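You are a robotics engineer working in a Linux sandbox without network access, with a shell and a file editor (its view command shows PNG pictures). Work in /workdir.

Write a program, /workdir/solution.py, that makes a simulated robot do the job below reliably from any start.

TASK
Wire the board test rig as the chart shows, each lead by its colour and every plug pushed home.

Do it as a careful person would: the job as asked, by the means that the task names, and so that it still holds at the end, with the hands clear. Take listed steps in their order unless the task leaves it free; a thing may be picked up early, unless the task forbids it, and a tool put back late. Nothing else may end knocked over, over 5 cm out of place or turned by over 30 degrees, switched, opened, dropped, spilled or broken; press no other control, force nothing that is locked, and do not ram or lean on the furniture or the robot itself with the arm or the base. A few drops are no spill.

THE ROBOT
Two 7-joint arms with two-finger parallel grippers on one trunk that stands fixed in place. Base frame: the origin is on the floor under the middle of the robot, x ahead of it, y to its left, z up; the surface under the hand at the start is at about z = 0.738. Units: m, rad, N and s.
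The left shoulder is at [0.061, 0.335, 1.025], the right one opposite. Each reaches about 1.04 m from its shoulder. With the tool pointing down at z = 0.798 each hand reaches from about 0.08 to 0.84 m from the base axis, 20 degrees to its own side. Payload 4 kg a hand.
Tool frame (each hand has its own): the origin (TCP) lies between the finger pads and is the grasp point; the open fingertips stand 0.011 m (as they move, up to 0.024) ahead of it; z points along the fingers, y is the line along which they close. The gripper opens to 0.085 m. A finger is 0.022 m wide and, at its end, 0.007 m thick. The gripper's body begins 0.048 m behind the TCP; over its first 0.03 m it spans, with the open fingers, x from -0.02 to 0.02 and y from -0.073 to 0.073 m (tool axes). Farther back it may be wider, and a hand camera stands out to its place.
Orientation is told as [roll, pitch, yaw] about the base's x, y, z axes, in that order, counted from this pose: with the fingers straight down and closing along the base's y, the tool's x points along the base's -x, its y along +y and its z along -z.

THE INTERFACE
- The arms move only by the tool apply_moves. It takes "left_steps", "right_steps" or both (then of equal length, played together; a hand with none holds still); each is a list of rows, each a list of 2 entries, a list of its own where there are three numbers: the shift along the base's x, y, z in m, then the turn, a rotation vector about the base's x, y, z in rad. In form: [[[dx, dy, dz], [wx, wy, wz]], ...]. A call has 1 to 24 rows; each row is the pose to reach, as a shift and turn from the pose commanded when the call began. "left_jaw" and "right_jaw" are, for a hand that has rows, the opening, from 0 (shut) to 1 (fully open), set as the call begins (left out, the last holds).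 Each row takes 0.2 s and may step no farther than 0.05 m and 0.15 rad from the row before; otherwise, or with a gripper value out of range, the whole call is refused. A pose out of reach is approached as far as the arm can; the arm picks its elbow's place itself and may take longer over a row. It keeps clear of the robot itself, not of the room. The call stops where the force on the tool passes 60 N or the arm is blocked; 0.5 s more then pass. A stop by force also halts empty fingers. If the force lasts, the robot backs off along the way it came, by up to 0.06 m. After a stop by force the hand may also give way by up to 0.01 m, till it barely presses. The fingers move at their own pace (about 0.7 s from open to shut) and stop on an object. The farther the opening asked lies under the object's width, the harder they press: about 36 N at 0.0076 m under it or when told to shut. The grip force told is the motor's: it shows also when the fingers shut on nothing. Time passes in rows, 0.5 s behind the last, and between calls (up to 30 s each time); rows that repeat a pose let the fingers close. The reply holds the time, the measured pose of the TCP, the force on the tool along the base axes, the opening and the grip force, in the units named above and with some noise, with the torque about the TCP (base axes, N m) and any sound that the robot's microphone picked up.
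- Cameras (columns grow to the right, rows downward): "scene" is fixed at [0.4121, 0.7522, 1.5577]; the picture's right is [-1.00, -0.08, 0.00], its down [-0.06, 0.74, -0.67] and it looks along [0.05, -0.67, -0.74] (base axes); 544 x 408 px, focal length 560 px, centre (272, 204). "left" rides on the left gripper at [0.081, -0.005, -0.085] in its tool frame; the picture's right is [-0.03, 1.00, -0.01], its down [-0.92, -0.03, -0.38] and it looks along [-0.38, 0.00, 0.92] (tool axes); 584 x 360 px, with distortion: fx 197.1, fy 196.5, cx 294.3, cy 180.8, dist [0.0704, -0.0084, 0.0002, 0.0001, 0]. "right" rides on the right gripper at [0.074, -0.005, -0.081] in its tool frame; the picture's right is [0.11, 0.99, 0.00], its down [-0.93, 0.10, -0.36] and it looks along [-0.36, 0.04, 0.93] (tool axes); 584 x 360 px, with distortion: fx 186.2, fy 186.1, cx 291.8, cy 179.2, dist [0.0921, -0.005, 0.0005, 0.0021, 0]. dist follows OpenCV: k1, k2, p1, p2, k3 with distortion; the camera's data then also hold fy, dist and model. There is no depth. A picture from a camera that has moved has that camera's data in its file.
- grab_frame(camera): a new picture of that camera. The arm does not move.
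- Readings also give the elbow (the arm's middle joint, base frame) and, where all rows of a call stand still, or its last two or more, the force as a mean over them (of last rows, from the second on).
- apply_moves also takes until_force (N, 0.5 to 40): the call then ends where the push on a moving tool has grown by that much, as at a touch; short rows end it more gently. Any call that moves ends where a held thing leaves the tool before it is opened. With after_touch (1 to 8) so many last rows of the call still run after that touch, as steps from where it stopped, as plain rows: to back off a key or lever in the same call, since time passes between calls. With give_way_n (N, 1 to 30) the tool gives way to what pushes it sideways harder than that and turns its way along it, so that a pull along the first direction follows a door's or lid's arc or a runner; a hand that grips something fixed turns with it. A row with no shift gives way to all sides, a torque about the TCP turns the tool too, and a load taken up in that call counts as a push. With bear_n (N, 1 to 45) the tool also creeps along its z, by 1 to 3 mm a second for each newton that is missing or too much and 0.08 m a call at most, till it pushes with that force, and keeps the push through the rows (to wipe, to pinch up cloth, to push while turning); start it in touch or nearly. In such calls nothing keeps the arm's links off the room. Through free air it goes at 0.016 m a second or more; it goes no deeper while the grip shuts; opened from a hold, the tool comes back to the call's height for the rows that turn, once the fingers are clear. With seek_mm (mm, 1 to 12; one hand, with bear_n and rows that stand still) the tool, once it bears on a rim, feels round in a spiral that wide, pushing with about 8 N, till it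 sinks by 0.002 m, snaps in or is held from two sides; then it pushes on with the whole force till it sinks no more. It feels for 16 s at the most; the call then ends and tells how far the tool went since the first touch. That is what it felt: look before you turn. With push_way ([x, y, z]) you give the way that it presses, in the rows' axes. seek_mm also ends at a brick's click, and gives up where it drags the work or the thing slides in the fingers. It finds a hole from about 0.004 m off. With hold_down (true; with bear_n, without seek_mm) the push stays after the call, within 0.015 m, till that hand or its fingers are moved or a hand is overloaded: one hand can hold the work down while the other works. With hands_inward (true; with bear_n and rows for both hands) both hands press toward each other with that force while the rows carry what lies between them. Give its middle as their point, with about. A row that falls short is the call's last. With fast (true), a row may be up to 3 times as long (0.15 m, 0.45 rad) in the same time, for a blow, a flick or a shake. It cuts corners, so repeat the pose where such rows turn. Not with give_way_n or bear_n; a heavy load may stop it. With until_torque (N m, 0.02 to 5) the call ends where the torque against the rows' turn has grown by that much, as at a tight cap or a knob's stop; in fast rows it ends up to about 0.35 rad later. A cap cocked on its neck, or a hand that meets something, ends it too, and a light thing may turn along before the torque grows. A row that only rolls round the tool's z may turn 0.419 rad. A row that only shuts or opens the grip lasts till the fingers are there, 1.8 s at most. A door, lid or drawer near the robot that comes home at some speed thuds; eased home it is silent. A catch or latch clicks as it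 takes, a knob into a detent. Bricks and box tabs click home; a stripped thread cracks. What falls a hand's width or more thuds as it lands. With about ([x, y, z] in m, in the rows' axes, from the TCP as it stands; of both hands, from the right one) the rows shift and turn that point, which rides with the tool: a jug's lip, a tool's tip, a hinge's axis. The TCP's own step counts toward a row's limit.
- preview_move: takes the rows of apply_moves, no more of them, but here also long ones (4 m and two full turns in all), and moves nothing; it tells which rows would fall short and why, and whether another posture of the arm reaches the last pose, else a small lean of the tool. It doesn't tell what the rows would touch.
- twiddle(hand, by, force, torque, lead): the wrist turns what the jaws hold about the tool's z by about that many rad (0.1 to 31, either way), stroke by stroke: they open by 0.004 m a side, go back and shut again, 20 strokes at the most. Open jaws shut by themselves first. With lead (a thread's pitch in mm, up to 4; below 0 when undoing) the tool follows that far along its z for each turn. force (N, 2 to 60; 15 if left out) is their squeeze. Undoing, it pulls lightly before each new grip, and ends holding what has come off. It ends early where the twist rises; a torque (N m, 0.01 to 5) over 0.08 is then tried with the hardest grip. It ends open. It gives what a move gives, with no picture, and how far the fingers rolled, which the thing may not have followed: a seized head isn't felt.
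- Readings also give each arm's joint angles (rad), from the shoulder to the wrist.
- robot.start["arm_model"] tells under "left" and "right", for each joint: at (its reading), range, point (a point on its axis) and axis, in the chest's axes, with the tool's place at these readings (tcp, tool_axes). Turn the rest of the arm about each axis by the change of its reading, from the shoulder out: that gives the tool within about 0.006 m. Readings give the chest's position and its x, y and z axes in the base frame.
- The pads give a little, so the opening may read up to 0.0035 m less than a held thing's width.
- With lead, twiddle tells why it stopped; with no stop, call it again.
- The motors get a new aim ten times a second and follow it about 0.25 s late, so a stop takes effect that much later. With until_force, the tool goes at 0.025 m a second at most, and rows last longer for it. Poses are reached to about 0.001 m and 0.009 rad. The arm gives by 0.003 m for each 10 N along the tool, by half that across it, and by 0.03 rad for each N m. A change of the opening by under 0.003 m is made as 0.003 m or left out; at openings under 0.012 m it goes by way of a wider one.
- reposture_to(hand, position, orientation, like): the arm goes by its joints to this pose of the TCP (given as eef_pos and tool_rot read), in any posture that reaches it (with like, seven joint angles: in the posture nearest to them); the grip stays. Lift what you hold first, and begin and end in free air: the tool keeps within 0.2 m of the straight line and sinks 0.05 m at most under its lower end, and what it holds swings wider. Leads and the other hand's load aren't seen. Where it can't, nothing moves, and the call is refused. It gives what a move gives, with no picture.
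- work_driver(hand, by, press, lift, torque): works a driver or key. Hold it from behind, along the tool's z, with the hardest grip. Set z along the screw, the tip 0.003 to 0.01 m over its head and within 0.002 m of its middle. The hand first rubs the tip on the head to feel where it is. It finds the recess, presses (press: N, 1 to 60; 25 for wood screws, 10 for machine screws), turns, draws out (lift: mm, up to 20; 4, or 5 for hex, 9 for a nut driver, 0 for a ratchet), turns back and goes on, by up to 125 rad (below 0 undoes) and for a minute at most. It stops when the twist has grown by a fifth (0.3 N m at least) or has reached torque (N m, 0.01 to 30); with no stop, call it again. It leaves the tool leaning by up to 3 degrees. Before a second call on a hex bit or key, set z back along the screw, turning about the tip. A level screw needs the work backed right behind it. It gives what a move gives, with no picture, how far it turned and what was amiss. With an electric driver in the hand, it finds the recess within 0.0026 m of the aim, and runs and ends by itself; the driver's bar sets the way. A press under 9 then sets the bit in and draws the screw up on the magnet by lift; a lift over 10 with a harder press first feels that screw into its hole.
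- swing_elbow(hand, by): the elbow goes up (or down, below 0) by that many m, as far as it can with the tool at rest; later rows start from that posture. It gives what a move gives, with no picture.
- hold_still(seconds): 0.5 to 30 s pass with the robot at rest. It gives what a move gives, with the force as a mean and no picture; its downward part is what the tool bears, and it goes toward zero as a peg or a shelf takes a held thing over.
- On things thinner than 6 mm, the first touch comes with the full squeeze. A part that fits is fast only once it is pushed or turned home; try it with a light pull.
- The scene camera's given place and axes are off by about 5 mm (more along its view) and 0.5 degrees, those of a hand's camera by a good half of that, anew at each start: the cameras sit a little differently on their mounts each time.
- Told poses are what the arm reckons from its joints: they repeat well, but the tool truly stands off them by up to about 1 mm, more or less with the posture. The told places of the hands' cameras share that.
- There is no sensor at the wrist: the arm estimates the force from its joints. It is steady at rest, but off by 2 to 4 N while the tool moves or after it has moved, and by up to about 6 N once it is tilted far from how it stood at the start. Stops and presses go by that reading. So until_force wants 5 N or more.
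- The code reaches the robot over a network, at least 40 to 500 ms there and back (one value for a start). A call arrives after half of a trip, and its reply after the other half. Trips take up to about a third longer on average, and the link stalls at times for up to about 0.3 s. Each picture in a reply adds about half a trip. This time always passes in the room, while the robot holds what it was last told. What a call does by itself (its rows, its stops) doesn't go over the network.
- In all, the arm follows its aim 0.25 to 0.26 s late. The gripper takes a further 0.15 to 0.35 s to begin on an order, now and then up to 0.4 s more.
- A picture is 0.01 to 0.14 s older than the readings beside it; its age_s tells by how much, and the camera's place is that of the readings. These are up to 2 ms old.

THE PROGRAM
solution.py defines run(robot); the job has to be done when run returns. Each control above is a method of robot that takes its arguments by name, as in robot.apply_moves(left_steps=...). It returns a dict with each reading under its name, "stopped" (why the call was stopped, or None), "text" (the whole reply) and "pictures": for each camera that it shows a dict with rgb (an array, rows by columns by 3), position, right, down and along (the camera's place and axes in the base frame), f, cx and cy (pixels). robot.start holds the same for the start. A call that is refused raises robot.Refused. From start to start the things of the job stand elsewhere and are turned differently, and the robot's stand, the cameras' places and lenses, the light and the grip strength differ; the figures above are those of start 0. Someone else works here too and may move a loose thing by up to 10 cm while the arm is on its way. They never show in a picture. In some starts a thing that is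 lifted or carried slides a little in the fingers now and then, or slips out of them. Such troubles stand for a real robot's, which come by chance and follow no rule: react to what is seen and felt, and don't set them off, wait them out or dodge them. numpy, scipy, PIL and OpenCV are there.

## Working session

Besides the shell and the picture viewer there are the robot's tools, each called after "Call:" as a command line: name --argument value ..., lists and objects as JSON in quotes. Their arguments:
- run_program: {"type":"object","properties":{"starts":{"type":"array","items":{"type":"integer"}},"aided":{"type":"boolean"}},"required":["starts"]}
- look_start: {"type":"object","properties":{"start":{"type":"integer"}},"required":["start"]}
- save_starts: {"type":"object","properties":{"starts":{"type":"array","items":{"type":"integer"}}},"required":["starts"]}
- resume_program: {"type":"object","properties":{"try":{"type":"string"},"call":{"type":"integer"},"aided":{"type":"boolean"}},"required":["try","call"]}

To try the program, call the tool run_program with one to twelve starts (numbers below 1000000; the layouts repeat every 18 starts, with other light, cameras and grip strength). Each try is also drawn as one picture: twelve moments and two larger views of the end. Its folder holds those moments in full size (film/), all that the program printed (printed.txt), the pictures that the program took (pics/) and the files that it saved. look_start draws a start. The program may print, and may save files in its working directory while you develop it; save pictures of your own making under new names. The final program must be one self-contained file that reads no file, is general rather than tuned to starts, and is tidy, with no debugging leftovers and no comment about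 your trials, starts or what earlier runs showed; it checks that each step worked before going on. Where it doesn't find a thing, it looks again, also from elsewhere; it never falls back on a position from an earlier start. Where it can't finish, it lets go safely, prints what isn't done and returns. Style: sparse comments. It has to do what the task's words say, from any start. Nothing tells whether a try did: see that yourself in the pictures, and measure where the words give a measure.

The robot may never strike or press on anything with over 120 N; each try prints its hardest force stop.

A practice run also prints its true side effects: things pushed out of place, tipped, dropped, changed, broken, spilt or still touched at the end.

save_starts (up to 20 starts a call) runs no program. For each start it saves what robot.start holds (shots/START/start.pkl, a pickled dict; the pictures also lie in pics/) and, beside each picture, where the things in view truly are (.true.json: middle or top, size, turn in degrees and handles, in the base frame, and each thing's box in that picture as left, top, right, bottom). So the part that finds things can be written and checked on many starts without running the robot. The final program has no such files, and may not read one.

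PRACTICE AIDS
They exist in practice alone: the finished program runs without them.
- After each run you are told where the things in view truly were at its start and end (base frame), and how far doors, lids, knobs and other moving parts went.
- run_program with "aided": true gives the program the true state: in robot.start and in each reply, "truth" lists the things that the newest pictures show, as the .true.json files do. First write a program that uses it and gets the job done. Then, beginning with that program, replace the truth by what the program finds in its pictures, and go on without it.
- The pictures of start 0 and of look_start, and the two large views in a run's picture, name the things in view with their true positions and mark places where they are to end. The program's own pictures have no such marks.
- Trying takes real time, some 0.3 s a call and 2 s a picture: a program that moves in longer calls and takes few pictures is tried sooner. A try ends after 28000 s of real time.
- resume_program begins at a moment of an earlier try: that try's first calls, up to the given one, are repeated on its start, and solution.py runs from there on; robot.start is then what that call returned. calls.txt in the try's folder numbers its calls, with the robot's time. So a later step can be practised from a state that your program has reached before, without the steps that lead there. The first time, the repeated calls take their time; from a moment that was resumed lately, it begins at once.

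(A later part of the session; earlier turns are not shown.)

```bash
cd /workdir; cat src/e_plugs.py src/f_survey.py
```

```text
from d_motion import *

# Lengths of body and pin, width and height as it lies, and the pin's width (m).
Kind = namedtuple("Kind", "name body pin width height pin_width")
BANANA = Kind("banana", 0.026, 0.017, 0.0096, 0.0096, 0.004)
BARREL = Kind("barrel", 0.026, 0.010, 0.0100, 0.0100, 0.0055)
USB_KINDS = [Kind("wide", 0.024, 0.009, 0.016, 0.0085, 0.012), Kind("wide", 0.024, 0.009, 0.0085, 0.016, 0.0045),
             Kind("slim", 0.022, 0.0065, 0.012, 0.0065, 0.0083), Kind("slim", 0.022, 0.0065, 0.0065, 0.012, 0.0025)]
# Each lead's log colour against the bench's wood.
TINTS = {"green": (-0.2, -0.7, -0.2), "blue": (-0.15, -0.37, -0.84), "black": (-0.6, -0.08, -0.22),
         "grey": (0.13, -0.11, -0.31), "red": (-0.15, 0.65, 0.1), "yellow": (0.03, 0.02, 0.6), "white": (0.42, -0.08, -0.25)}
TINT_WEIGHTS = np.float32([1, 3, 2])

# The middle of the body, the direction of the pin, and how well it matched.
Plug = namedtuple("Plug", "colour kind centre axis score")


def kinds_of(colour):
    return {"grey": [BARREL], "white": USB_KINDS}.get(colour, [BANANA])


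def disc(radius):
    return cv2.getStructuringElement(cv2.MORPH_ELLIPSE, (2 * radius + 1, 2 * radius + 1))


class Ground:
    """What a picture shows of the bench's top, as contrast against the bare wood."""

    def __init__(self, view, room):
        self.view, rig, rays = view, room.rig, view.all_rays()
        points = view.on_plane(rays, rig.table)
        chart = np.array([[0, -CHART_WIDTH / 2, 0], [CHART_DEPTH, CHART_WIDTH / 2, 0.02]])
        self.valid = (view.past_fingers(rays) & past_rig(view, rig, rays) & (room.on_bench(points) > 0.004)
                      & ~hits_box(room.chart, chart, view.pos, rays, 0.01) & (np.linalg.norm(points - view.pos, axis=-1) < 0.5))
        colour = log_colour(view.rgb)
        smooth = cv2.blur(colour, (3, 3))
        wood = np.median(smooth[self.valid], 0) if self.valid.any() else 0
        for weights, limit, size in (((0.4, 3, 2), 0.55, 41), (TINT_WEIGHTS, 0.33, 21)):
            odd = ~self.valid | (np.linalg.norm((smooth - wood) * np.float32(weights), axis=-1) > limit)
            bare = (1 - cv2.dilate(odd.astype(np.float32), disc(2)))[..., None]
            wood = (spread(smooth * bare, size) + 0.01 * wood) / (spread(bare, size)[..., None] + 0.01)
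        self.contrast = (colour - wood) * TINT_WEIGHTS * self.valid[..., None]

    def sample(self, points):
        contrast, seen = self.view.sample(points, self.contrast)
        seen &= self.view.sample(points, self.valid.astype(np.float32))[0] > 0.99
        return contrast * seen[..., None], seen


def spread(image, size):
    return cv2.blur(cv2.blur(image, (size, size)), (size, size))


def share_of(contrast, tint):
    """How much of each pixel has this tint."""
    tint = np.float32(tint)
    size = np.linalg.norm(tint)
    part = contrast @ tint / size ** 2
    stray = np.linalg.norm(contrast - part[..., None] * tint, axis=-1) / (0.25 + 0.45 * size * part.clip(0, 1))
    return (part.clip(0, 1.5) * np.exp(-stray ** 4)).astype(np.float32)


def outline(kind, along, across, slant=(0.0, 0.0)):
    """A plug's picture and the weight of each place in it, seen at a slant along and across it."""
    def ramp(x):
        return np.clip(0.5 + x / 0.002, 0, 1)

    boxy = kind.width != kind.height
    half = kind.width / 2 if not boxy else (kind.width * np.cos(slant[1]) + kind.height * abs(np.sin(slant[1]))) / 2
    across = np.abs(across)
    bulge = kind.height / 2 * abs(np.tan(slant[0])) * (1 if boxy else np.sqrt(np.clip(1 - (across / half) ** 2, 0, 1)))
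    behind, ahead = -along - kind.body / 2, along - kind.body / 2
    body = ramp(half - across) * ramp(bulge - np.maximum(ahead, behind))
    tail = (along < 0) * ramp(0.0017 + 0.0012 * ramp(0.008 - behind) - across)
    pin = (along > 0) * ramp(kind.pin - ahead) * ramp(kind.pin_width / 2 - across)
    weight = (across < half + 0.003) & (behind < 0.013) & (ahead < kind.pin + 0.004)
    weight &= (across < 0.006) | (np.maximum(behind, ahead) < 0.006)
    return np.maximum.reduce([body, tail, 0.2 * pin]).astype(np.float32), weight.astype(np.float32)


def likeness(image, shape, weight):
    """Correlation of a picture with a shape at every place; faint patterns count for little."""
    weight = weight / weight.sum()
    shape = shape - (shape * weight).sum()
    mean, square = cv2.filter2D(image, -1, weight), cv2.filter2D(image ** 2, -1, weight)
    return cv2.filter2D(image, -1, shape * weight) / np.sqrt((square - mean ** 2 + 0.01) * (shape ** 2 * weight).sum())


def heading(axis):
    return np.arctan2(axis[1], axis[0])


def spot_plugs(ground, colour, table):
    """Rough places of this colour's plugs in one picture."""
    step, found = 0.0015, []
    grid = plane_grid(np.array([*ground.view.pos[:2], table + 0.005]), 0.36, 0.36, step)
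    share = share_of(ground.sample(grid)[0], TINTS[colour] * TINT_WEIGHTS)
    thick = cv2.GaussianBlur(cv2.erode(share, disc(1)), (0, 0), 2.5) - cv2.blur(share, (21, 21))
    peaks = np.argwhere((thick == cv2.dilate(thick, disc(4))) & (thick > 0.13))
    offsets = np.mgrid[-24:25, -24:25].transpose(1, 2, 0) * step
    turns_tried = np.radians(np.arange(0, 360, 10.0))
    shapes = [(kind, turn, outline(kind, *(offsets @ rot_z(turn)[:2, :2]).transpose(2, 0, 1)))
              for kind in kinds_of(colour)[:3] for turn in turns_tried if len(peaks)]
    for i, j in sorted(peaks, key=lambda at: -thick[tuple(at)])[:5]:
        patch = cv2.getRectSubPix(share, (65, 65), (float(j), float(i)))
        scores = np.array([likeness(patch, *shape)[24:41, 24:41] for _, _, shape in shapes])
        for _ in range(2):
            k, a, b = np.unravel_index(scores.argmax(), scores.shape)
            kind, turn, _ = shapes[k]
            if scores[k, a, b] > 0.45:
                found.append(Plug(colour, kind, grid[i, j] + [(a - 8) * step, (b - 8) * step, 0], rot_z(turn)[:, 0], scores[k, a, b]))
            scores[:, np.abs((np.mgrid[:17, :17].transpose(1, 2, 0) - [a, b]) @ rot_z(turn)[:2, 1]) < 5] = 0
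    return found


def match_plug(ground, plug, reach):
    """The plug moved and turned across the line of sight to where it matches the picture best."""
    step, ray = 0.0006, unit(plug.centre - ground.view.pos)
    across = unit(np.cross(ray, plug.axis))
    slant = np.arcsin(np.clip([ray @ plug.axis, across[2]], -0.8, 0.8))
    a, b = np.mgrid[-60:61, -24:25] * step
    shape, weight = outline(plug.kind, a, b, slant)
    core = ground.sample(plug.centre + a[46:75, 21:28, None] * plug.axis + b[46:75, 21:28, None] * across)[0]
    tint, usual = np.median(core, (0, 1)) + 1e-6, TINTS[plug.colour] * TINT_WEIGHTS
    n = round(reach / step)
    a, b = np.mgrid[-60 - n:61 + n, -24 - n:25 + n] * step
    turns_tried, results = np.linspace(-0.15, 0.15, 7), []
    for turn in turns_tried:
        u, v = np.array([[np.cos(turn), np.sin(turn)], [-np.sin(turn), np.cos(turn)]]) @ [plug.axis, across]
        share = share_of(ground.sample(plug.centre + a[..., None] * u + b[..., None] * v)[0], tint)
        at, score = peak(likeness(share, shape, weight)[60:-60, 24:-24])
        results.append((score, plug.centre + (at - n) * step @ [u, v]))
    scores = np.array([score for score, _ in results])
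    k = scores.argmax()
    turn = turns_tried[k]
    if 0 < k < 6 and scores[k - 1:k + 2].min() > 0:
        turn += 0.025 * (scores[k - 1] - scores[k + 1]) / min(scores[k - 1] - 2 * scores[k] + scores[k + 1], -1e-9)
    hue = np.arccos(np.clip(unit(tint) @ unit(usual), -1, 1))
    depth = np.log(np.linalg.norm(tint) / np.linalg.norm(usual))
    return plug._replace(centre=results[k][1], axis=plug.axis * np.cos(turn) + across * np.sin(turn),
                         score=scores[k] - 0.6 * hue ** 2 - 0.35 * depth ** 2)


def laid_flat(view, plug, table):
    """The plug put back on the bench along the line of sight."""
    ends = view.on_plane(plug.centre + np.outer([-0.01, 0.01], plug.axis) - view.pos, table + plug.kind.height / 2)
    return plug._replace(centre=ends.mean(0), axis=unit(ends[1] - ends[0]))


def overlap(a, b):
    gap = b.centre - a.centre
    return abs(gap @ a.axis) < 0.02 and abs(np.cross(a.axis, gap)[2]) < 0.007


def refit(ground, plug, table, reach):
    tries = [laid_flat(ground.view, plug._replace(kind=kind, axis=sign * plug.axis), table)
             for kind in kinds_of(plug.colour) for sign in (1, -1)]
    return laid_flat(ground.view, max((match_plug(ground, one, reach) for one in tries), key=lambda one: one.score), table)


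def clutter(ground, points, colours):
    """The share of a grid of points that is taken by things of these colours, and the share that is hidden."""
    contrast, seen = ground.sample(points)
    shares = [share_of(contrast, TINTS[colour] * TINT_WEIGHTS) for colour in colours]
    return np.mean(np.max(shares, 0) > 0.45), 1 - seen.mean()


def finger_room(ground, plug):
    """How crowded it is where the fingers come down beside a plug, and the best opening for them."""
    options = []
    for play, cost in ((0.007, 0.0), (0.004, 0.02)):
        across = plug.kind.width / 2 + np.arange(0.0035, play + 0.008, 0.001)
        along = plug.kind.body / 2 + np.arange(-0.011, 0.016, 0.001)
        points = (plug.centre + along[:, None, None] * plug.axis
                  + np.concatenate([across, -across])[:, None] * np.cross(UP, plug.axis))
        taken, hidden = clutter(ground, points, TINTS)
        options.append((taken + 0.5 * hidden + cost, plug.kind.width + 2 * play))
    return min(options)


def find_plugs(ground, colours, table):
    """The plugs that lie on the bench in a picture, clearest first."""
    found = [refit(ground, rough, table, 0.005) for colour in colours for rough in spot_plugs(ground, colour, table)]
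    kept = []
    for plug in sorted(found, key=lambda plug: -plug.score):
        if plug.score > 0.5 and not any(overlap(known, plug) for known in kept):
            kept.append(plug)
    return kept
from e_plugs import *

SIDES = {"left": 1, "right": -1}
GIVING_YAW = {"left": 1.5 * np.pi, "right": 0.5 * np.pi}


def park(body, hand, busy):
    """Takes a hand up and away from where the other is going to work."""
    now, height = body.aims[hand], body.room.rig.top + 0.22
    places = [now[:2]] + [[x, SIDES[hand] * y] for x in (0.28, 0.38, 0.5, 0.62) for y in (0.24, 0.32, 0.4, 0.48, 0.56)]
    aims = np.array([[*place, height, yaw, 0] for place in places for yaw in (now[3], GIVING_YAW[hand])])
    spacing = np.minimum(np.linalg.norm(aims[:, :2] - busy[:2], axis=1), 0.14 + SIDES[hand] * (aims[:, 1] - busy[1]))
    if spacing[0] < 0.38 or now[2] < height - 0.08:
        body.go(hand, aims, 15 * np.maximum(0.4 - spacing, 0))


def settle_rig(rig, views):
    """The rig's pose and the cameras' mounts, from the rings in (hand, view) pairs."""
    mounts = {hand: np.zeros(6) for hand in HANDS}
    for reach in (0.016, 0.004):
        shots = [(hand, view, find_rings(corrected(view, mounts[hand]), rig, reach)) for hand, view in views]
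        shots = [shot for shot in shots if len(shot[2]) >= 4]
        if any(sum(shot[0] == hand for shot in shots) < 2 for hand in HANDS):
            raise Trouble("the rig's sockets don't show")
        rig, mounts, _ = adjust(rig, shots)
    return rig, mounts


def sight_rig(body, start):
    """The rig's rough pose; the hands go up and apart if they hide it."""
    views = [View(picture) for picture in start["pictures"].values()]
    for x, y, z in ((0.4, 0.25, 1.1), (0.3, 0.2, 1.12), (0.5, 0.3, 1.14), (0.5, 0.2, 1.1)):
        score, rig = max(map(spot_rig, views), key=lambda found: found[0])
        if score > 0.7:
            return rig
        for hand in sorted(HANDS, key=lambda hand: SIDES[hand] * body.aims[hand][1]):
            body.travel(hand, [x, SIDES[hand] * y, z, 0, 0])
        views = [body.look(camera) for camera in start["pictures"]]
    raise Trouble("the rig isn't in sight")


def survey(body, rig):
    """Measures rig, bench and chart, and calibrates the hands' cameras on the rig."""
    body.mounts = {hand: np.zeros(6) for hand in HANDS}
    wall = min(-0.48, body.state["right_elbow"][1] - 0.12, body.aims["right"][1] - 0.13)
    body.room = Room(rig, Frame(0, wall, rig.table, 0), Frame(*rig.centre[:2] + [0.13, 0], rig.table, 0))
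    views, around = [], [body.look(camera) for camera in ("scene", *HANDS)]
    for hand in sorted(HANDS, key=lambda hand: abs(body.aims[hand][1] - rig.centre[1])):
        park(body, other(hand), rig.centre)
        around.append(body.look(other(hand)))
        for distance, yaws, pitches in ((0.25, [0, 20, 40], [-25, -10]), (0.22, [85, 60, 110], [15, 0, -15]),
                                        (0.2, [175, 150, 200], [25, 35]), (0.32, [175, 150, 200], [35, 45])):
            try:
                views.append((hand, body.look_at(hand, rig.centre, distance, yaws, pitches)))
            except Trouble as trouble:
                print("Skipping a view of the rig:", trouble)
    rig, body.mounts = settle_rig(rig, views)
    body.room.rig = rig
    body.room.bench = find_bench(around + [view for _, view in views[3::4]], rig)
    for ahead, side, distance in ((0.15, -0.05, 0.27), (0.1, 0, 0.3), (0.18, -0.1, 0.33), (0.05, -0.05, 0.25)):
        middle = rig.centre + body.room.bench.axes @ [ahead, side, -0.03]
        view = body.look_at(hand, middle, distance, [180, 160, 200], [60, 50])
        chart = find_chart([view], rig, body.room.bench)
        wiring = read_chart([view], chart)
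        if wiring:
            body.room.chart = chart
            return wiring
    raise Trouble("the chart can't be read")
```

```bash
cd /workdir; cat src/g_hands.py src/h_job.py
```

```text
from f_survey import *

HANG = 0.37  # from a held plug down to the tip of the lead's loose end
PINCH = 0.0085  # how much of a plug's body the picking hand holds

# A plug in a hand: the front of its body in the tool's axes, and the tool's pitch at which its pin points down.
Hold = namedtuple("Hold", "hand kind nose lean")


def pinched(hand, kind):
    """Held from above by the front of its body, the pin on the camera's side."""
    return Hold(hand, kind, np.array([PINCH - FINGER_HALF, 0, FINGER_END - kind.height / 2 + 0.0007]), -np.pi / 2)


def held_lengthwise(hand, kind, lean):
    """Held from behind by the rest of its body."""
    out = PINCH + 0.002 + kind.height / 2 * np.tan(lean)
    return Hold(hand, kind, np.array([-out * np.sin(lean), 0, FINGER_END + out * np.cos(lean)]), lean)


def nose_of(plug):
    return plug.centre + plug.axis * plug.kind.body / 2


def at_height(point, z):
    return np.array([point[0], point[1], z])


def both_ways(yaw, goal):
    turn = wrap(goal - yaw)
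    return yaw + turn, yaw + turn - np.copysign(2 * np.pi, turn)


def withdrawn(aim):
    return aim - [*0.11 * rot_z(aim[3])[:, 0], 0, 0]


class Hands:
    """Picks plugs off the bench, passes them from hand to hand and pushes them home."""

    def __init__(self, body):
        self.body, self.room, self.hold = body, body.room, None

    def check_hold(self, hold):
        if abs(self.body.width(hold.hand) - hold.kind.width) > 0.0013:
            raise Trouble("the %s hand doesn't hold the plug as it should" % hold.hand)

    def follow(self, paths, costs):
        best = self.body.choose(self.hold.hand, paths, np.array(costs))
        self.body.travel(self.hold.hand, *paths[best])
        return best

    def lifts(self, hold, grip, anchor):
        """Ways up from a grip: till the lead hangs free, or toward the socket that holds its other end."""
        rig = self.room.rig
        if anchor is None:
            aside = np.copysign(0.29, rig.local(grip[:3])[1])
            tops = [rig.centre + self.room.bench.axes @ [x, aside, HANG] for x in (0.02, -0.06)]
        else:
            tops = [at_height(anchor + share * (grip[:3] - anchor), rig.top + 0.15) for share in (0.6, 0.3)]
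        return [[raised(grip, 0.06), aim_at(top, hold.nose, yaw, pitch),
                 aim_at(at_height(rig.centre - [0.04, 0, 0], top[2] + 0.03), hold.nose, yaw, -0.7)]
                for top in tops for yaw in both_ways(grip[3], GIVING_YAW[hold.hand]) for pitch in (0, -0.4)]

    def pick_plans(self, hand, plug, anchor):
        """Plans that begin with the camera straight over the plug's nose."""
        body, hold = self.body, pinched(hand, plug.kind)
        grip = aim_at(nose_of(plug), hold.nose, heading(plug.axis) + np.pi, 0)
        view = aim_at(nose_of(plug) + 0.14 * UP, body.eyes[hand][0], grip[3], 0)
        if self.room.from_board(view[:3]) < 0.06:
            view[2] = self.room.rig.top + 0.07
        paths = [[view, raised(grip, view[2] - grip[2]), grip, *lift] for lift in self.lifts(hold, grip, anchor)]
        return body.plan(hand, paths, np.full(len(paths), max(-SIDES[hand] * self.room.rig.local(grip[:3])[1], 0) * 5))

    def pick(self, hand, plug, opening, anchor):
        body, hold = self.body, pinched(hand, plug.kind)
        now = body.aims[hand]
        grip = aim_at(nose_of(plug), hold.nose, both_ways(now[3], heading(plug.axis) + np.pi)[0], 0)
        paths = [[raised(grip, now[2] - grip[2]), grip, *lift] for lift in self.lifts(hold, grip, anchor)]
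        path = paths[body.choose(hand, paths, 0.02 * np.arange(len(paths)))]
        body.travel(hand, path[0], raised(grip, 0.022), jaw=opening, step=0.03)
        body.travel(hand, grip, step=0.005)
        body.grip(hand, 0)
        kind = min(kinds_of(plug.colour), key=lambda kind: abs(kind.width - body.width(hand)))
        pos, axes = body.pose(hand)
        nose = (at_height(nose_of(plug), self.room.rig.table + kind.height / 2) - pos) @ axes
        hold = hold._replace(kind=kind, nose=nose * [1, 0, 1])
        self.check_hold(hold)
        self.hold = hold
        body.travel(hand, *path[2:-1], step=0.03)

    def lay_out(self, spots):
        """Sets the lead's hanging end down at one of the (cost, socket, place) spots; tells which."""
        hold, rig = self.hold, self.room.rig
        now, paths, costs = self.body.aims[hold.hand], [], []
        for cost, socket, place in spots:
            inward = unit(at_height(rig.socket(socket) - place, 0))
            across = rig.local(now[:3])[1] * rig.local(place)[1] < 0.03
            high = rig.top + HANG + (0.03 if across else 0)
            for turn in (0, -0.6, 0.6, -1.3, 1.3):
                for pitch in np.copysign([0, 0.4, 0.8], hold.lean):
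                    yaw = now[3] + turn
                    top = place - 0.04 * rot_z(yaw)[:, 0]
                    points = [at_height(top + 0.03 * inward, high), at_height(top, rig.table + HANG),
                              at_height(top + 0.12 * inward, rig.table + HANG - 0.12)]
                    paths.append([aim_at(point, hold.nose, yaw, pitch) for point in points])
                    costs.append(cost)
        return spots[self.follow(paths, costs) * len(spots) // len(paths)]

    def taking(self, hold, point, yaw, pitch):
        """The aims from which, and at which, a hand takes a plug that the other holds out at this pitch."""
        at = aim_at(point, hold.nose, yaw, pitch + np.pi / 2 + hold.lean)
        return at - [*0.09 * tool_axes(yaw, pitch)[:, 0], 0, 0], at

    def deliveries(self, hold, yaw, socket, slack):
        """(cost, path) to the socket, such that the cord's slack comes down to one side of it."""
        rig = self.room.rig
        if hold.kind in USB_KINDS:
            slot = rig.yaw + np.pi / 2 * (hold.kind.width < hold.kind.height)
            yaws = [turn for flip in (0, np.pi) for turn in both_ways(yaw, slot + flip) if abs(turn - yaw) < 4]
        else:
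            yaws = yaw + np.radians(np.arange(-120, 121, 30))
        tip = rig.socket(socket) + hold.kind.pin * UP
        return [(0.6 * (1 - share) - 0.4 * unit(slack) @ rot_z(turn)[:, 0],
                 [aim_at(tip + share * slack + 0.15 * UP, hold.nose, turn, hold.lean + 0.25)]
                 + [aim_at(point, hold.nose, turn, hold.lean)
                    for point in (tip + share * slack + 0.06 * UP, tip + 0.05 * UP, rig.socket(socket))])
                for turn in yaws for share in (1, 0.5, 0)]

    def hold_out(self, socket, slack, spot):
        """Holds the plug out where the other hand can take it and deliver it; gives that hand's plans and holds."""
        body, rig, giving = self.body, self.room.rig, self.hold
        taker, now, goal = other(giving.hand), body.aims[giving.hand], rig.socket(socket)
        holds = [held_lengthwise(taker, giving.kind, lean) for lean in (0, 0.22, 0.44)]
        facing = both_ways(now[3], GIVING_YAW[giving.hand])[0]
        height = 0.17 if spot is None else HANG + 0.03
        meets = [(at_height(goal + share * (now[:3] - goal) - [back, 0, 0], rig.top + height), facing + turn, pitch)
                 for share in (0.8, 0.4, 0, -0.4) for back in (0, 0.08) for turn in (0, -0.5, 0.5) for pitch in (-0.8, -0.5)]
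        aims = [aim_at(point, giving.nose, yaw, pitch) for point, yaw, pitch in meets]
        costs = np.array([0.01 * i + max(body.ease(taker, aim) for aim in self.taking(holds[0], *meet))
                          for i, meet in enumerate(meets)])
        for limit in (3, 3.5, 4, 5, np.inf, np.inf):
            best = body.choose(giving.hand, [[aim, withdrawn(aim)] for aim in aims], costs)
            body.travel(giving.hand, aims[best])
            (pos, axes), (_, yaw, pitch) = body.pose(giving.hand), meets[best]
            detours = [[]] if spot is None else [
                [aim_at(at_height(spot, rig.top + height), holds[0].nose, yaw + SIDES[taker] * turn, 0.4)] for turn in (0.6, 1.3)]
            options = [(hold, cost + 2 * hold.lean, [*self.taking(hold, pos + axes @ giving.nose, yaw, pitch), *detour, *path])
                       for hold in holds for detour in detours for cost, path in self.deliveries(hold, yaw, socket, slack)]
            plans = body.plan(taker, [option[2] for option in options], [option[1] for option in options], rival=False)
            if any(plan.cost < limit for plan in plans):
                return plans, [option[0] for option in options]
            costs += np.exp(-np.linalg.norm((aims - aims[best]) / [0.1, 0.1, 0.1, 1, 1], axis=1))
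        raise Trouble("the hands find no place to pass the plug")

    def hand_over(self, socket, slack, spot=None):
        """The other hand takes the plug from behind, so that it can push along it."""
        body, giver, taker = self.body, self.hold.hand, other(self.hold.hand)
        plans, holds = self.hold_out(socket, slack, spot)
        plan = body.start_best(plans, jaw=0.04)
        self.check_hold(self.hold)
        back, at = plan.path[:2]
        body.travel(taker, *[at + share * (back - at) for share in (0.7, 0.4, 0.2, 0.1, 0.04, 0)])
        body.grip(taker, 0)
        try:
            self.check_hold(holds[plan.index])
        except Trouble:
            body.grip(taker, 0.04)
            body.travel(taker, back)
            raise
        body.grip(giver, 0.03)
        self.hold = holds[plan.index]
        body.move(giver, withdrawn(body.aims[giver]), step=0.025)
        self.check_hold(self.hold)
        park(body, giver, max(plan.path, key=lambda aim: SIDES[giver] * aim[1]))

    def insert(self, socket, slack):
        body, hold = self.body, self.hold
        hand = hold.hand
        costs, paths = zip(*self.deliveries(hold, body.aims[hand][3], socket, slack))
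        *path, home = paths[body.choose(hand, paths, np.array(costs))]
        body.travel(hand, *path, raised(home, hold.kind.pin + 0.03))
        ring, score = find_ring(body.look(hand), self.room.rig, socket, 0.006)
        if score > 0.6:
            home = home + [*ring - self.room.rig.socket(socket), 0, 0]
        body.travel(hand, raised(home, hold.kind.pin + 0.004), step=0.01)
        if not self.push_home(home):
            body.shift(hand, (hold.kind.pin + 0.01) * UP, step=0.004)
            body.resync(hand)
            raise Trouble("the plug didn't go into " + socket)

    def push_home(self, home):
        body, hand = self.body, self.hold.hand
        for options in ({"bear_n": 30, "seek_mm": 4}, {"bear_n": 40, "give_way_n": 2}, {"bear_n": 40, "seek_mm": 7}):
            body.move(hand, *[body.aims[hand]] * 4, push_way=[0, 0, -1], **options)
            body.resync(hand)
            if "snap" in str(body.state.get("heard")):
                return True
        return False

    def let_go(self, hand):
        self.hold = None
        self.body.grip(hand, self.body.width(hand) + 0.012)
        self.body.shift(hand, max(self.room.rig.top + 0.15 - self.body.aims[hand][2], 0) * UP, step=0.025)
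        self.body.resync(hand)

    def put_down(self, places):
        """Lays what is held on the bench at one of the (cost, place) pairs."""
        hold, rig = self.hold, self.room.rig
        now, paths, costs = self.body.aims[hold.hand], [], []
        for cost, place in places:
            for turn in (0, -0.5, 0.5, -1.0, 1.0):
                for pitch in (0, -0.3) if hold.lean < 0 else (1.0, 0.7):
                    height = 0.009 + hold.kind.pin * np.cos(pitch - hold.lean)
                    low = aim_at(at_height(place, rig.table + height), hold.nose, now[3] + turn, pitch)
                    paths.append([raised(now, max(rig.top + 0.15 - now[2], 0)), raised(low, 0.16), raised(low, 0.02), low])
                    costs.append(cost)
        self.follow(paths, costs)
        self.let_go(hold.hand)
from g_hands import *

# Leads whose loops can hang off the rig's edges come first.
ORDER = ["grey", "white", "green", "blue", "black", "red", "yellow"]
MOST_SETBACKS = 8


class Job:
    def __init__(self, body, wiring):
        self.body, self.room, self.hands, self.wiring = body, body.room, Hands(body), wiring
        self.sights, self.setbacks = {}, dict.fromkeys(wiring, 0)
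        self.colour, self.loose_end = None, None

    def free_sockets(self, colour):
        return [name for name in self.wiring[colour] if name not in self.room.filled]

    def open_leads(self):
        return [colour for colour in ORDER if self.free_sockets(colour) and self.setbacks[colour] < MOST_SETBACKS]

    def side_of(self, point):
        return "left" if self.room.rig.local(point)[1] > 0 else "right"

    def look_down(self, point, distance):
        hand = self.side_of(point)
        park(self.body, other(hand), point)
        yaws = np.degrees(GIVING_YAW[hand] + self.room.bench.yaw) + np.array([0, 30, -30, 90, -90, 180])
        return Ground(self.body.look_at(hand, at_height(point, self.room.rig.table), distance, yaws, [18, 5]), self.room)

    def sight(self, side):
        """The bench on one side of the rig and the plugs on it, looked at anew once something has moved there."""
        if side not in self.sights:
            x, y = [(0.03, 0.33), (0.13, 0.28), (-0.05, 0.28), (0.05, 0.42)][sum(self.setbacks.values()) % 4]
            ground = self.look_down(self.room.rig.centre + self.room.bench.axes @ [x, SIDES[side] * y, 0], 0.29)
            self.sights[side] = ground, find_plugs(ground, self.open_leads(), self.room.rig.table)
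        return self.sights[side]

    def spots(self, sockets):
        """Free places on the bench for the lead's loose end, as (cost, socket, place)."""
        room, found = self.room, []
        for socket in sockets:
            for distance in (0.26, 0.21, 0.16):
                for turn in np.radians(np.arange(0, 360, 15)):
                    line = at_height(room.rig.socket(socket), room.rig.table) + np.outer(np.linspace(0, distance, 20), rot_z(turn)[:, 0])
                    place, over_rig = line[-1], distance * np.mean(room.from_board(line) < 0)
                    margin = min(room.on_bench(place), room.from_board(place) - 0.03, room.distance(place + 0.15 * UP) - 0.04,
                                 0.75 - np.linalg.norm((place - self.body.arms[self.side_of(place)].shoulder)[:2]))
                    if margin > 0.06:
                        found.append((12 * over_rig + 20 * max(0.11 - margin, 0) - 3 * distance, socket, place))
        others = [colour for colour in TINTS if colour != self.colour]
        for i, (cost, socket, place) in enumerate(found):
            taken, hidden = clutter(self.sight(self.side_of(place))[0], plane_grid(place, 0.05, 0.05, 0.002), others)
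            found[i] = cost + 25 * taken + 0.5 * hidden, socket, place
        if not found:
            raise Trouble("there is no room for the lead's loose end")
        return sorted(found, key=lambda spot: spot[0])[:30]

    def take(self, plug, anchor):
        """Looks at a plug from close by and picks it up."""
        hand = self.side_of(plug.centre)
        park(self.body, other(hand), plug.centre)
        plan = self.body.start_best(self.hands.pick_plans(hand, plug, anchor), jaw=0.025)
        ground = Ground(self.body.look(plan.hand), self.room)
        plug = refit(ground, plug, self.room.rig.table, 0.008)
        if plug.score < 0.6:
            raise Trouble("the %s plug isn't where it seemed to be" % plug.colour)
        self.hands.pick(plan.hand, plug, finger_room(ground, plug)[1], anchor)

    def plug_in(self, socket, slack):
        hand = self.hands.hold.hand
        self.hands.insert(socket, slack)
        self.room.filled[socket] = self.colour
        self.hands.let_go(hand)

    def begin_lead(self):
        options = [(plug.score - 2 * finger_room(ground, plug)[0] - 0.05 * (ORDER.index(plug.colour) + self.setbacks[plug.colour]), plug)
                   for ground, plugs in map(self.sight, HANDS) for plug in plugs if plug.colour in self.open_leads() and plug.score > 0.65]
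        self.colour = self.open_leads()[0]
        if not options:
            raise Trouble("no plug is in sight")
        plug = max(options, key=lambda option: option[0])[1]
        self.colour = plug.colour
        self.take(plug, None)
        sockets = self.wiring[plug.colour]
        sockets = {"wide": sockets[:1], "slim": sockets[1:]}.get(self.hands.hold.kind.name, sockets)
        spots = self.spots(sockets)
        _, socket, place = spots[0]
        spots = [spot for spot in spots if spot[1] == socket and self.side_of(spot[2]) == self.side_of(place)]
        slack = 0.06 * unit(at_height(place - self.room.rig.socket(socket), 0))
        crossing = self.side_of(place) != self.hands.hold.hand
        if crossing:
            self.hands.hand_over(socket, slack, place)
        self.loose_end = self.hands.lay_out(spots)[2]
        if not crossing:
            self.hands.hand_over(socket, slack)
        self.plug_in(socket, slack)
        self.sights.pop(self.side_of(plug.centre), None)

    def slack_side(self, first, second):
        """The side of the line between two sockets where a loop of cord covers the fewest empty ones."""
        rig = self.room.rig
        side = unit(np.cross(UP, second - first))
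        empty = np.array([rig.socket(name) for name in SOCKETS if name not in self.room.filled]) - (first + second) / 2
        return min((side, -side), key=lambda way: np.exp(-np.linalg.norm(empty - 0.07 * way, axis=1) ** 2 / 0.08 ** 2).sum())

    def finish_lead(self):
        rig, (socket,) = self.room.rig, self.free_sockets(self.colour)
        anchor, = [rig.socket(name) for name in self.wiring[self.colour] if name != socket]
        plugs = find_plugs(self.look_down(self.loose_end, 0.22), [self.colour], rig.table)
        if not plugs:
            raise Trouble("the %s lead's second plug isn't in sight" % self.colour)
        self.take(plugs[0], anchor)
        slack = 0.1 * self.slack_side(anchor, rig.socket(socket))
        self.hands.hand_over(socket, slack)
        self.plug_in(socket, slack)

    def recover(self):
        """Frees the hands and takes them out of the way."""
        hold = self.hands.hold
        if hold and self.body.width(hold.hand) > 0.002:
            park(self.body, other(hold.hand), self.body.aims[hold.hand])
            anchors = [name for name in self.wiring[self.colour] if name in self.room.filled]
            self.hands.put_down([(cost, place) for cost, _, place in self.spots(anchors or self.wiring[self.colour])])
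            self.loose_end = self.body.aims[hold.hand][:3]
        for hand in HANDS:
            self.hands.let_go(hand)
        for hand in HANDS:
            park(self.body, hand, self.room.rig.centre)
        self.sights.clear()

    def work(self):
        while self.open_leads():
            try:
                if self.colour in self.open_leads() and len(self.free_sockets(self.colour)) == 1:
                    self.finish_lead()
                else:
                    self.begin_lead()
            except Trouble as trouble:
                print("Setback with the %s lead: %s." % (self.colour, trouble))
                self.setbacks[self.colour] += 1
                self.recover()


def run(robot):
    body = Body(robot, robot.start)
    job = Job(body, survey(body, sight_rig(body, robot.start)))
    job.work()
    print("Not done:", [name for name in SOCKETS if name not in body.room.filled])
```

```bash
cd /workdir; cat exp/spy.py sv.py dev.py mock.py mm.sh build.sh; ls; ls runs
```

```text
import pickle,time,traceback,sys
np.set_printoptions(precision=4,suppress=True,linewidth=200)
LOG=[]; VIEWS=[]; CALLS=[]; STACK=[]; CTX={}; BRIEF=[]
_print=print
def log(*a): LOG.append('%d %.0fs '%(len(CALLS),CTX.get('clock',0))+' '.join(str(x) for x in a))
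def print(*a):
    log('PRINT',*a); BRIEF.append('%d '%len(CALLS)+' '.join(str(x) for x in a).replace('Setback with the ','')[:110])
class Spy:
    def __init__(s,robot): s.r=robot; s.Refused=robot.Refused; s.start=robot.start
    def __getattr__(s,name):
        def f(**kw):
            if CTX.get('clock',0)>TIME_LIMIT: raise SystemError('time')
            r=getattr(s.r,name)(**kw); CALLS.append((name,kw,{k:v for k,v in r.items() if k not in('pictures','text')},STACK[-1:]))
            if 'clock' in r:
                CTX['clock']=r['clock']; h='left' if 'left_steps' in kw or kw.get('hand')=='left' else 'right'
                F=np.array(r[h+'_wrist_force'])
                extra=[l[:150] for l in r['text'].split('\n') if not l.startswith(('left_','right_','left joints','right joints','chest','clock','hardest','stops so'))]
                if extra or np.linalg.norm(F)>7 or kw.get(h+'_jaw')==0 or 'bear_n' in kw: log(' ',STACK[-1:],h,np.array(r[h+'_eef_pos']),'F',F,'w',r[h+'_width'],{k:v for k,v in kw.items() if k in('seek_mm','bear_n')} or '',*extra)
            elif 'heard' in r['text']: log('  frame:',r['text'])
            return r
        return f
def brief(a):
    if isinstance(a,Plug): return '%s/%s%.0f %s hd%.0f s%.2f'%(a.colour,a.kind.name,a.kind.width*1000,a.centre.round(4),np.degrees(heading(a.axis)),a.score)
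    if isinstance(a,np.ndarray) and a.size<6: return a.round(4)
    if isinstance(a,float): return round(a,4)
    return a if isinstance(a,(str,bool)) else ''
def traced(owner,name):
    f=getattr(owner,name)
    def g(s,*a,**k):
        log(' '*len(STACK)+name,*map(brief,a)); STACK.append(name); CTX[owner.__name__]=s
        try: return f(s,*a,**k)
        finally:
            if name in SNAP: STACK.append('after_'+name); CTX['Body'].look('scene'); STACK.pop()
            STACK.pop()
    setattr(owner,name,g)
SNAP=('finish_lead','recover','lay_out'); TIME_LIMIT=500
for o,names in ((Job,'begin_lead finish_lead take recover restart_lead shake_out check_plugs spread'),(Hands,'pick lay_out hand_over insert push_home put_down unplug regrip sweep')):
    for n in names.split():
        if hasattr(o,n): traced(o,n)
_look=Body.look
def look(s,camera):
    CTX['Body']=s; v=_look(s,camera); d=dict(v.__dict__); d['rgb']=cv2.imencode('.png',v.rgb)[1]
    hold=CTX['Hands'].hold if 'Hands' in CTX else None
    VIEWS.append(dict(d,n=len(CALLS),camera=camera,tag=(STACK or ['survey'])[-1],hold=hold and (hold.hand,tuple(hold.kind),*hold[2:]),poses={h:s.pose(h) for h in HANDS},colour=getattr(CTX.get('Job'),'colour',None),filled=dict(s.room.filled) if s.room else {})); return v
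Body.look=look
_run=run
def run(robot):
    t=time.time()
    try: _run(Spy(robot))
    except Exception: log(traceback.format_exc()); BRIEF.append(traceback.format_exc()[-300:])
    room=CTX['Body'].room
    pickle.dump(dict(views=VIEWS,calls=CALLS,mounts=CTX['Body'].mounts,room=[(*f.centre,f.yaw) for f in (room.rig,room.bench,room.chart)]),open('spy.pkl','wb'))
    open('log.txt','w').write('\n'.join(LOG)+'\n')
    _print('\n'.join(BRIEF[-8:]),'\n%d setbacks, %.0f s sim, %.0f s real'%(len(BRIEF)-1,CTX['clock'],time.time()-t))
# sv.py run cols scale selector... : selector = tag prefix, or n, or n1-n2
from dev import *
room,V,d=load(sys.argv[1]); S=sys.argv[4:]
ok=lambda v,s:(int(s.split('-')[0])<=v.n<=int(s.split('-')[-1])) if s[0].isdigit() else v.tag.startswith(s)
grid([pic(v,float(sys.argv[3])) for v in V if any(ok(v,s) for s in S)][:36],int(sys.argv[2]))
import sys; sys.path.insert(0,'/workdir/src')
from h_job import *
import pickle,time
np.set_printoptions(precision=4,suppress=True,linewidth=200)
D=np.radians
rp,M0=pickle.load(open('/workdir/cal0.pkl','rb')); RIG0=Rig(*rp)
def views(run):
    L=pickle.load(open(f'/workdir/runs/{run}/log.pkl','rb'))
    out=[]
    for l in L:
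        (c,p),=l['pictures'].items()
        v=View(p); v=corrected(v,M0[c]) if c in M0 else v; v.l=l; out.append(v)
    return out
def patch(v,c,ex,ey,hx,hy,res=0.0002,tick=0.005):
    a=np.arange(-hx,hx,res); b=np.arange(-hy,hy,res)
    P=np.array(c)+a[None,:,None]*np.array(ex)+b[:,None,None]*np.array(ey)
    im=v.sample(P)[0][...,::-1].copy()
    for k in range(-int(hx/tick),int(hx/tick)+1):
        X=int((k*tick+hx)/res); cv2.line(im,(X,0),(X,8),(255,0,255)); cv2.putText(im,str(round(k*tick*1000)),(X-8,20),0,0.3,(255,255,255))
    for k in range(-int(hy/tick),int(hy/tick)+1):
        Y=int((k*tick+hy)/res); cv2.line(im,(0,Y),(8 if k else 16,Y),(255,0,255))
    return im
def grid(ims,cols,out='/workdir/tmp/a.png'):
    H=max(i.shape[0] for i in ims);W=max(i.shape[1] for i in ims)
    ims=[cv2.copyMakeBorder(i,0,H-i.shape[0]+2,0,W-i.shape[1]+2,0) for i in ims]
    while len(ims)%cols: ims.append(np.zeros_like(ims[0]))
    cv2.imwrite(out,np.vstack([np.hstack(ims[i:i+cols]) for i in range(0,len(ims),cols)]))
def tri(obs):
    r=least_squares(lambda p:np.concatenate([v.project(p)-uv for v,uv in obs]),obs[0][0].pos+obs[0][0].rays(obs[0][1])*0.3)
    return r.x,np.abs(r.fun).max().round(1)
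def start(s):
    st=pickle.load(open(f'/workdir/shots/{s}/start.pkl','rb')); return st,{c:View(p) for c,p in st['pictures'].items()}
def top(im): return np.ascontiguousarray(im[::-1,::-1,::-1] if im.ndim==3 else im[::-1,::-1])
def mk(cls,d):
    o=object.__new__(cls); o.__dict__.update(d); return o
def sv(s):
    rig,V,M=pickle.load(open(f'/workdir/tmp/sv{s}.pkl','rb')); return rig,V
SV=[19,20,21,22,23,24,25,34]
import json,glob
def truth(s):
    T={}
    for k in (s,s%18):
        for f in glob.glob(f'/workdir/shots/{k}/pics/*.true.json'):
            d=json.load(open(f)); d=d['things'] if isinstance(d,dict) else d
            for t in d:
                if 'plug' in t['name'] and not any(n==t['name'] and np.hypot(x-t['centre'][0],y-t['centre'][1])<0.005 for n,x,y in T): T[(t['name'],*t['centre'][:2])]=t
    return list(T.values())
def draw(v,plugs,sc=1.5,im=None):
    im=cv2.resize(top(v.rgb if im is None else im),None,fx=sc,fy=sc,interpolation=cv2.INTER_CUBIC); H,W=v.rgb.shape[:2]
    f=lambda p:tuple((([W-1,H-1]-v.project(p)+0.5)*sc-0.5).round().astype(int))
    for p in plugs:
        a,b=p.centre-p.axis*p.kind.body/2,p.centre+p.axis*p.kind.body/2
        cv2.line(im,f(a),f(b),(255,0,255)); cv2.circle(im,f(b),2,(255,255,0),-1); cv2.putText(im,'%s %.2f'%(p.colour[:4] if p.colour!='white' else p.kind.name+str(round(p.kind.width*1000)),p.score),f(b+p.axis*0.02),0,0.4,(255,255,255))
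    return im
def load(run):
    f=glob.glob(f'/workdir/runs/{run}/spy.pkl')[0]; d=pickle.load(open(f,'rb')); V=[]
    for x in d['views']:
        v=mk(View,x); v.rgb=cv2.imdecode(x['rgb'],1); V.append(v)
    r=d['room']; return Room(Rig(*r[0]),Frame(*r[1]),Frame(*r[2])),V,d
def pic(v,sc=1,plugs=()):
    im=draw(v,plugs,sc) if v.camera!='scene' else cv2.resize(v.rgb[...,::-1],None,fx=sc*.88,fy=sc*.88,interpolation=cv2.INTER_AREA if sc<1 else cv2.INTER_CUBIC)
    cv2.putText(im,'%d %s %s %s'%(v.n,v.camera[0],v.tag,v.colour),(3,12),0,0.45,(255,0,255)); return im
import os; os.environ['OMP_NUM_THREADS']=os.environ['OPENBLAS_NUM_THREADS']='1'
from dev import *
import f_survey,g_hands,h_job,traceback
ROOMS=pickle.load(open('rooms.pkl','rb'))
WIRING={'grey':['DC OUT','DC IN'],'red':['REGULATOR +','AMMETER IN'],'black':['REGULATOR -','BAT -'],'yellow':['AMMETER OUT','BAT +'],'green':['TEST -','VOLTMETER -'],'blue':['TEST +','VOLTMETER +'],'white':['FLASHER USB','JIG USB']}
def things(s):
    T=[]
    for k in (s%18,s%18+18):
        for f in glob.glob(f'/workdir/shots/{k}/pics/*.true.json'):
            d=json.load(open(f)); T+=d['things'] if isinstance(d,dict) else d
    return T
class Mock:
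    class Refused(Exception): pass
    def __init__(s,k):
        s.start=start(k)[0]; s.b=Body(None,s.start); s.q={h:s.b.joints(h) for h in HANDS}; s.told=dict(s.b.told); s.w={h:0.085 for h in HANDS}; s.t=0; s.rep=0; s.gw=0.0096; s.n=0; s.where=[]
    def reply(s,text=''):
        r={'stopped':None,'text':text,'clock':s.t}; s.n+=1
        for h in HANDS:
            P,_,R=s.b.arms[h].forward(s.q[h][None]); r[h+'_eef_pos']=P[0,7]; r[h+'_elbow']=P[0,3]; r[h+'_tool_rot']=Rotation.from_matrix(R[0]@DOWN).as_euler('xyz'); r[h+'_joint angles']=s.q[h]; r[h+'_width']=s.w[h]; r[h+'_wrist_force']=[0,0,0]
        return r
    def apply_moves(s,**k):
        text=''
        for h in HANDS:
            if h+'_jaw' in k: s.w[h]=k[h+'_jaw']*0.085 or s.gw; s.t+=0.5
            p0,R0=s.told[h]; last=np.zeros(3),np.eye(3)
            for d,w in k.get(h+'_steps',[]):
                assert np.linalg.norm(d-last[0])<0.05 and np.linalg.norm(rotvec(rot(w)@last[1].T))<0.15; last=np.array(d),rot(w)
                s.told[h]=p0+d,rot(w)@R0; q,ok=s.b.arms[h].settle(s.q[h][None],*s.told[h],6); s.t+=0.2
                if not ok[0] or s.b.arms[h].slack(q)[0]<-0.01: text='out of reach'; s.told[h]=[x[0] for x in s.b.arms[h].forward(s.q[h][None])[::2]]; s.told[h][0]=s.told[h][0][7]; break
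                s.q[h]=q[0]
        s.t+=0.8; r=s.reply(text)
        if 'bear_n' in k: r['heard']='snap'; s.t+=5
        return r
    def reposture_to(s,hand,position,like,orientation):
        s.told[hand]=np.array(position),Rotation.from_euler('xyz',orientation).as_matrix()@DOWN
        s.where.append((s.n,[f.name for f in traceback.extract_stack() if f.name not in ('go','start_best','take_up','reposture_to','look_at','look_down')][-1],hand[0]))
        s.t+=np.abs(s.q[hand]-like).max()/0.33+1; s.rep+=1; s.q[hand]=s.b.arms[hand].settle(np.array([like]),*s.told[hand])[0][0]; return s.reply()
    def grab_frame(s,camera): s.t+=0.5; return s.start
def trial(k,seed=0):
    rng=np.random.default_rng(k+100*seed); m=Mock(k); rig,bench=ROOMS[k]; T=things(k)
    ch=[t for t in T if 'chart' in t['name']]
    chart=Frame(*bench.world([0.41,bench.local(rig.centre)[1],0])[:2],rig.table,bench.yaw+rng.uniform(-.2,.2))
    f_survey.spot_rig=lambda v:(1,rig); f_survey.settle_rig=lambda r,v:(rig,{h:np.zeros(6) for h in HANDS}); f_survey.find_bench=lambda *a:bench; f_survey.find_chart=lambda *a:chart; f_survey.read_chart=lambda *a:WIRING
    room=Room(rig,bench,chart); P={}
    for c in ORDER:
        L=[t for t in T if t['name'].startswith(c) and 'lead' in t['name']]; P[c]=[]
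        for t in truth(k):
            if t['name'].startswith(c) and L: P[c].append(Plug(c,kinds_of(c)[:2][-1],at_height(t['centre'],rig.table+0.005),unit(at_height(np.subtract(t['centre'],L[0]['centre']),0)),0.9))
        while not P[c]:
            p=rig.world([rng.uniform(-.15,.2),rng.uniform(.25,.48)*(1 if c in('grey','red','yellow') else -1),-0.045])
            if room.on_bench(p)>0.12 and room.distance(p+0.1*UP)>0.09: P[c].append(Plug(c,kinds_of(c)[rng.integers(len(kinds_of(c)[:2]))],p,rot_z(rng.uniform(0,6.3))[:,0],0.9))
    body=Body(m,m.start); J=[]
    def fp(g,colours,table):
        j=J[0]
        if j.colour and len(j.free_sockets(j.colour))==1:
            kd=[x for x in kinds_of(j.colour) if x.name!={'FLASHER USB':'slim','JIG USB':'wide'}.get(j.free_sockets(j.colour)[0])]
            return [Plug(j.colour,kd[rng.integers(len(kd))],at_height(j.loose_end,rig.table+0.005),rot_z(rng.normal()*0.7)@unit(at_height(j.loose_end-rig.centre,0)),0.9)]
        return [p for c in colours for p in P[c]]
    def rf(g,p,*a): m.gw=p.kind.width; return p
    h_job.Ground=lambda *a:None; h_job.find_plugs=fp; h_job.refit=rf; h_job.finger_room=lambda g,p:(float(room.from_board(p.centre)<0.03)*.1,0.024); h_job.clutter=lambda *a:(rng.uniform(0,0.02),0); g_hands.find_ring=lambda v,r,n,reach:(r.socket(n),1)
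    t0=time.time()
    def rec(self):
        tb=traceback.extract_tb(sys.exc_info()[2]); print('   at',[f'{f.name}:{f.lineno}' for f in tb[1:]],np.round(list(body.aims.values()),2).tolist()); self.hands.hold=None
        self.room.filled[self.free_sockets(self.colour)[0]]=self.colour
        if self.loose_end is None: self.loose_end=rig.world([0,.3,0])
        for h in HANDS: self.hands.let_go(h)
        for h in HANDS: park(body,h,rig.centre)
    Job.recover=rec
    try:
        w=f_survey.survey(body,sight_rig(body,m.start)); ts=m.t; J.append(Job(body,w)); J[0].work()
        print(k,'%.0fs r%d;'%(m.t,m.rep),flush=True,end=' ')
    except Trouble as e:
        tb=traceback.extract_tb(sys.exc_info()[2]); print(k,'FAIL',e,[f'{f.name}:{f.lineno}' for f in tb[1:]],np.round(list(body.aims.values()),2).tolist(),flush=True)
if __name__=='__main__':
    for k in sys.argv[2:]: trial(int(k),int(sys.argv[1]))
def why(b,hand,q,rival=None):
    arm=b.arms[hand]; P,_,R=arm.forward(q[None]); C=spheres(P,R)[0]; g=b.room.distance(C)-ARM_RADII
    O=spheres(*b.arms[other(hand)].forward(b.joints(other(hand))[None])[::2])[0]; ap=np.linalg.norm(C[:,None]-O,axis=-1)-ARM_RADII-ARM_RADII[:,None]
    sl=np.minimum(q-arm.limits[:,0],arm.limits[:,1]-q)
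    return 'room%d'%g.argmin() if g.min()<0 else 'j%d'%sl.argmin() if sl.min()<0 else 'other%d-%d'%np.unravel_index(ap.argmin(),ap.shape) if ap.min()<0.015 and rival is not False else None
(timeout 560 python3 mock.py $1 0 1 2 3 4 5 6 7 8 > tmp/m1.txt 2>&1 & timeout 560 python3 mock.py $1 9 10 11 12 13 14 15 16 17 > tmp/m2.txt 2>&1; wait); cat tmp/m1.txt tmp/m2.txt | sed 's/array//g; s/Setback with the//; s/  */ /g' | cut -c1-330 | head -40
#!/bin/bash
# build.sh file... : concatenates into solution.py
python3 - "$@" <<'P'
import sys,re
parts=[]
for f in sys.argv[1:]:
    t=open(f).read()
    t=re.sub(r'^from [a-z]_\w+ import \*\n','',t,flags=re.M).strip('\n')
    parts.append(t)
open('/workdir/solution.py','w').write('\n\n\n'.join(parts)+'\n')
P
python3 -m py_compile /workdir/solution.py
__pycache__
b.sh
build.sh
cal0.pkl
crop.py
dev.py
exp
mm.sh
mock.py
mont.py
pics
rigs.pkl
rooms.pkl
runs
shots
solution.py
src
start0
sv.py
t1.py
t2.py
t3.py
t4.py
t5.py
t6.py
t7.py
t8.py
t9.py
tmp
vw.py
002_start0
003_start0
004_start0
005_start0
006_start0
007_start0
008_start0
009_start0
010_start0
011_start0
012_start0
013_start0
014_start8
015_start0
016_start0
017_start0
018_start0
020_start19
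020_start20
020_start21
020_start22
020_start23
020_start24
020_start25
020_start27
020_start32
020_start34
020_start8
020_start900000
021_start0
021_start19
021_start21
021_start23
022_start0
022_start23
```

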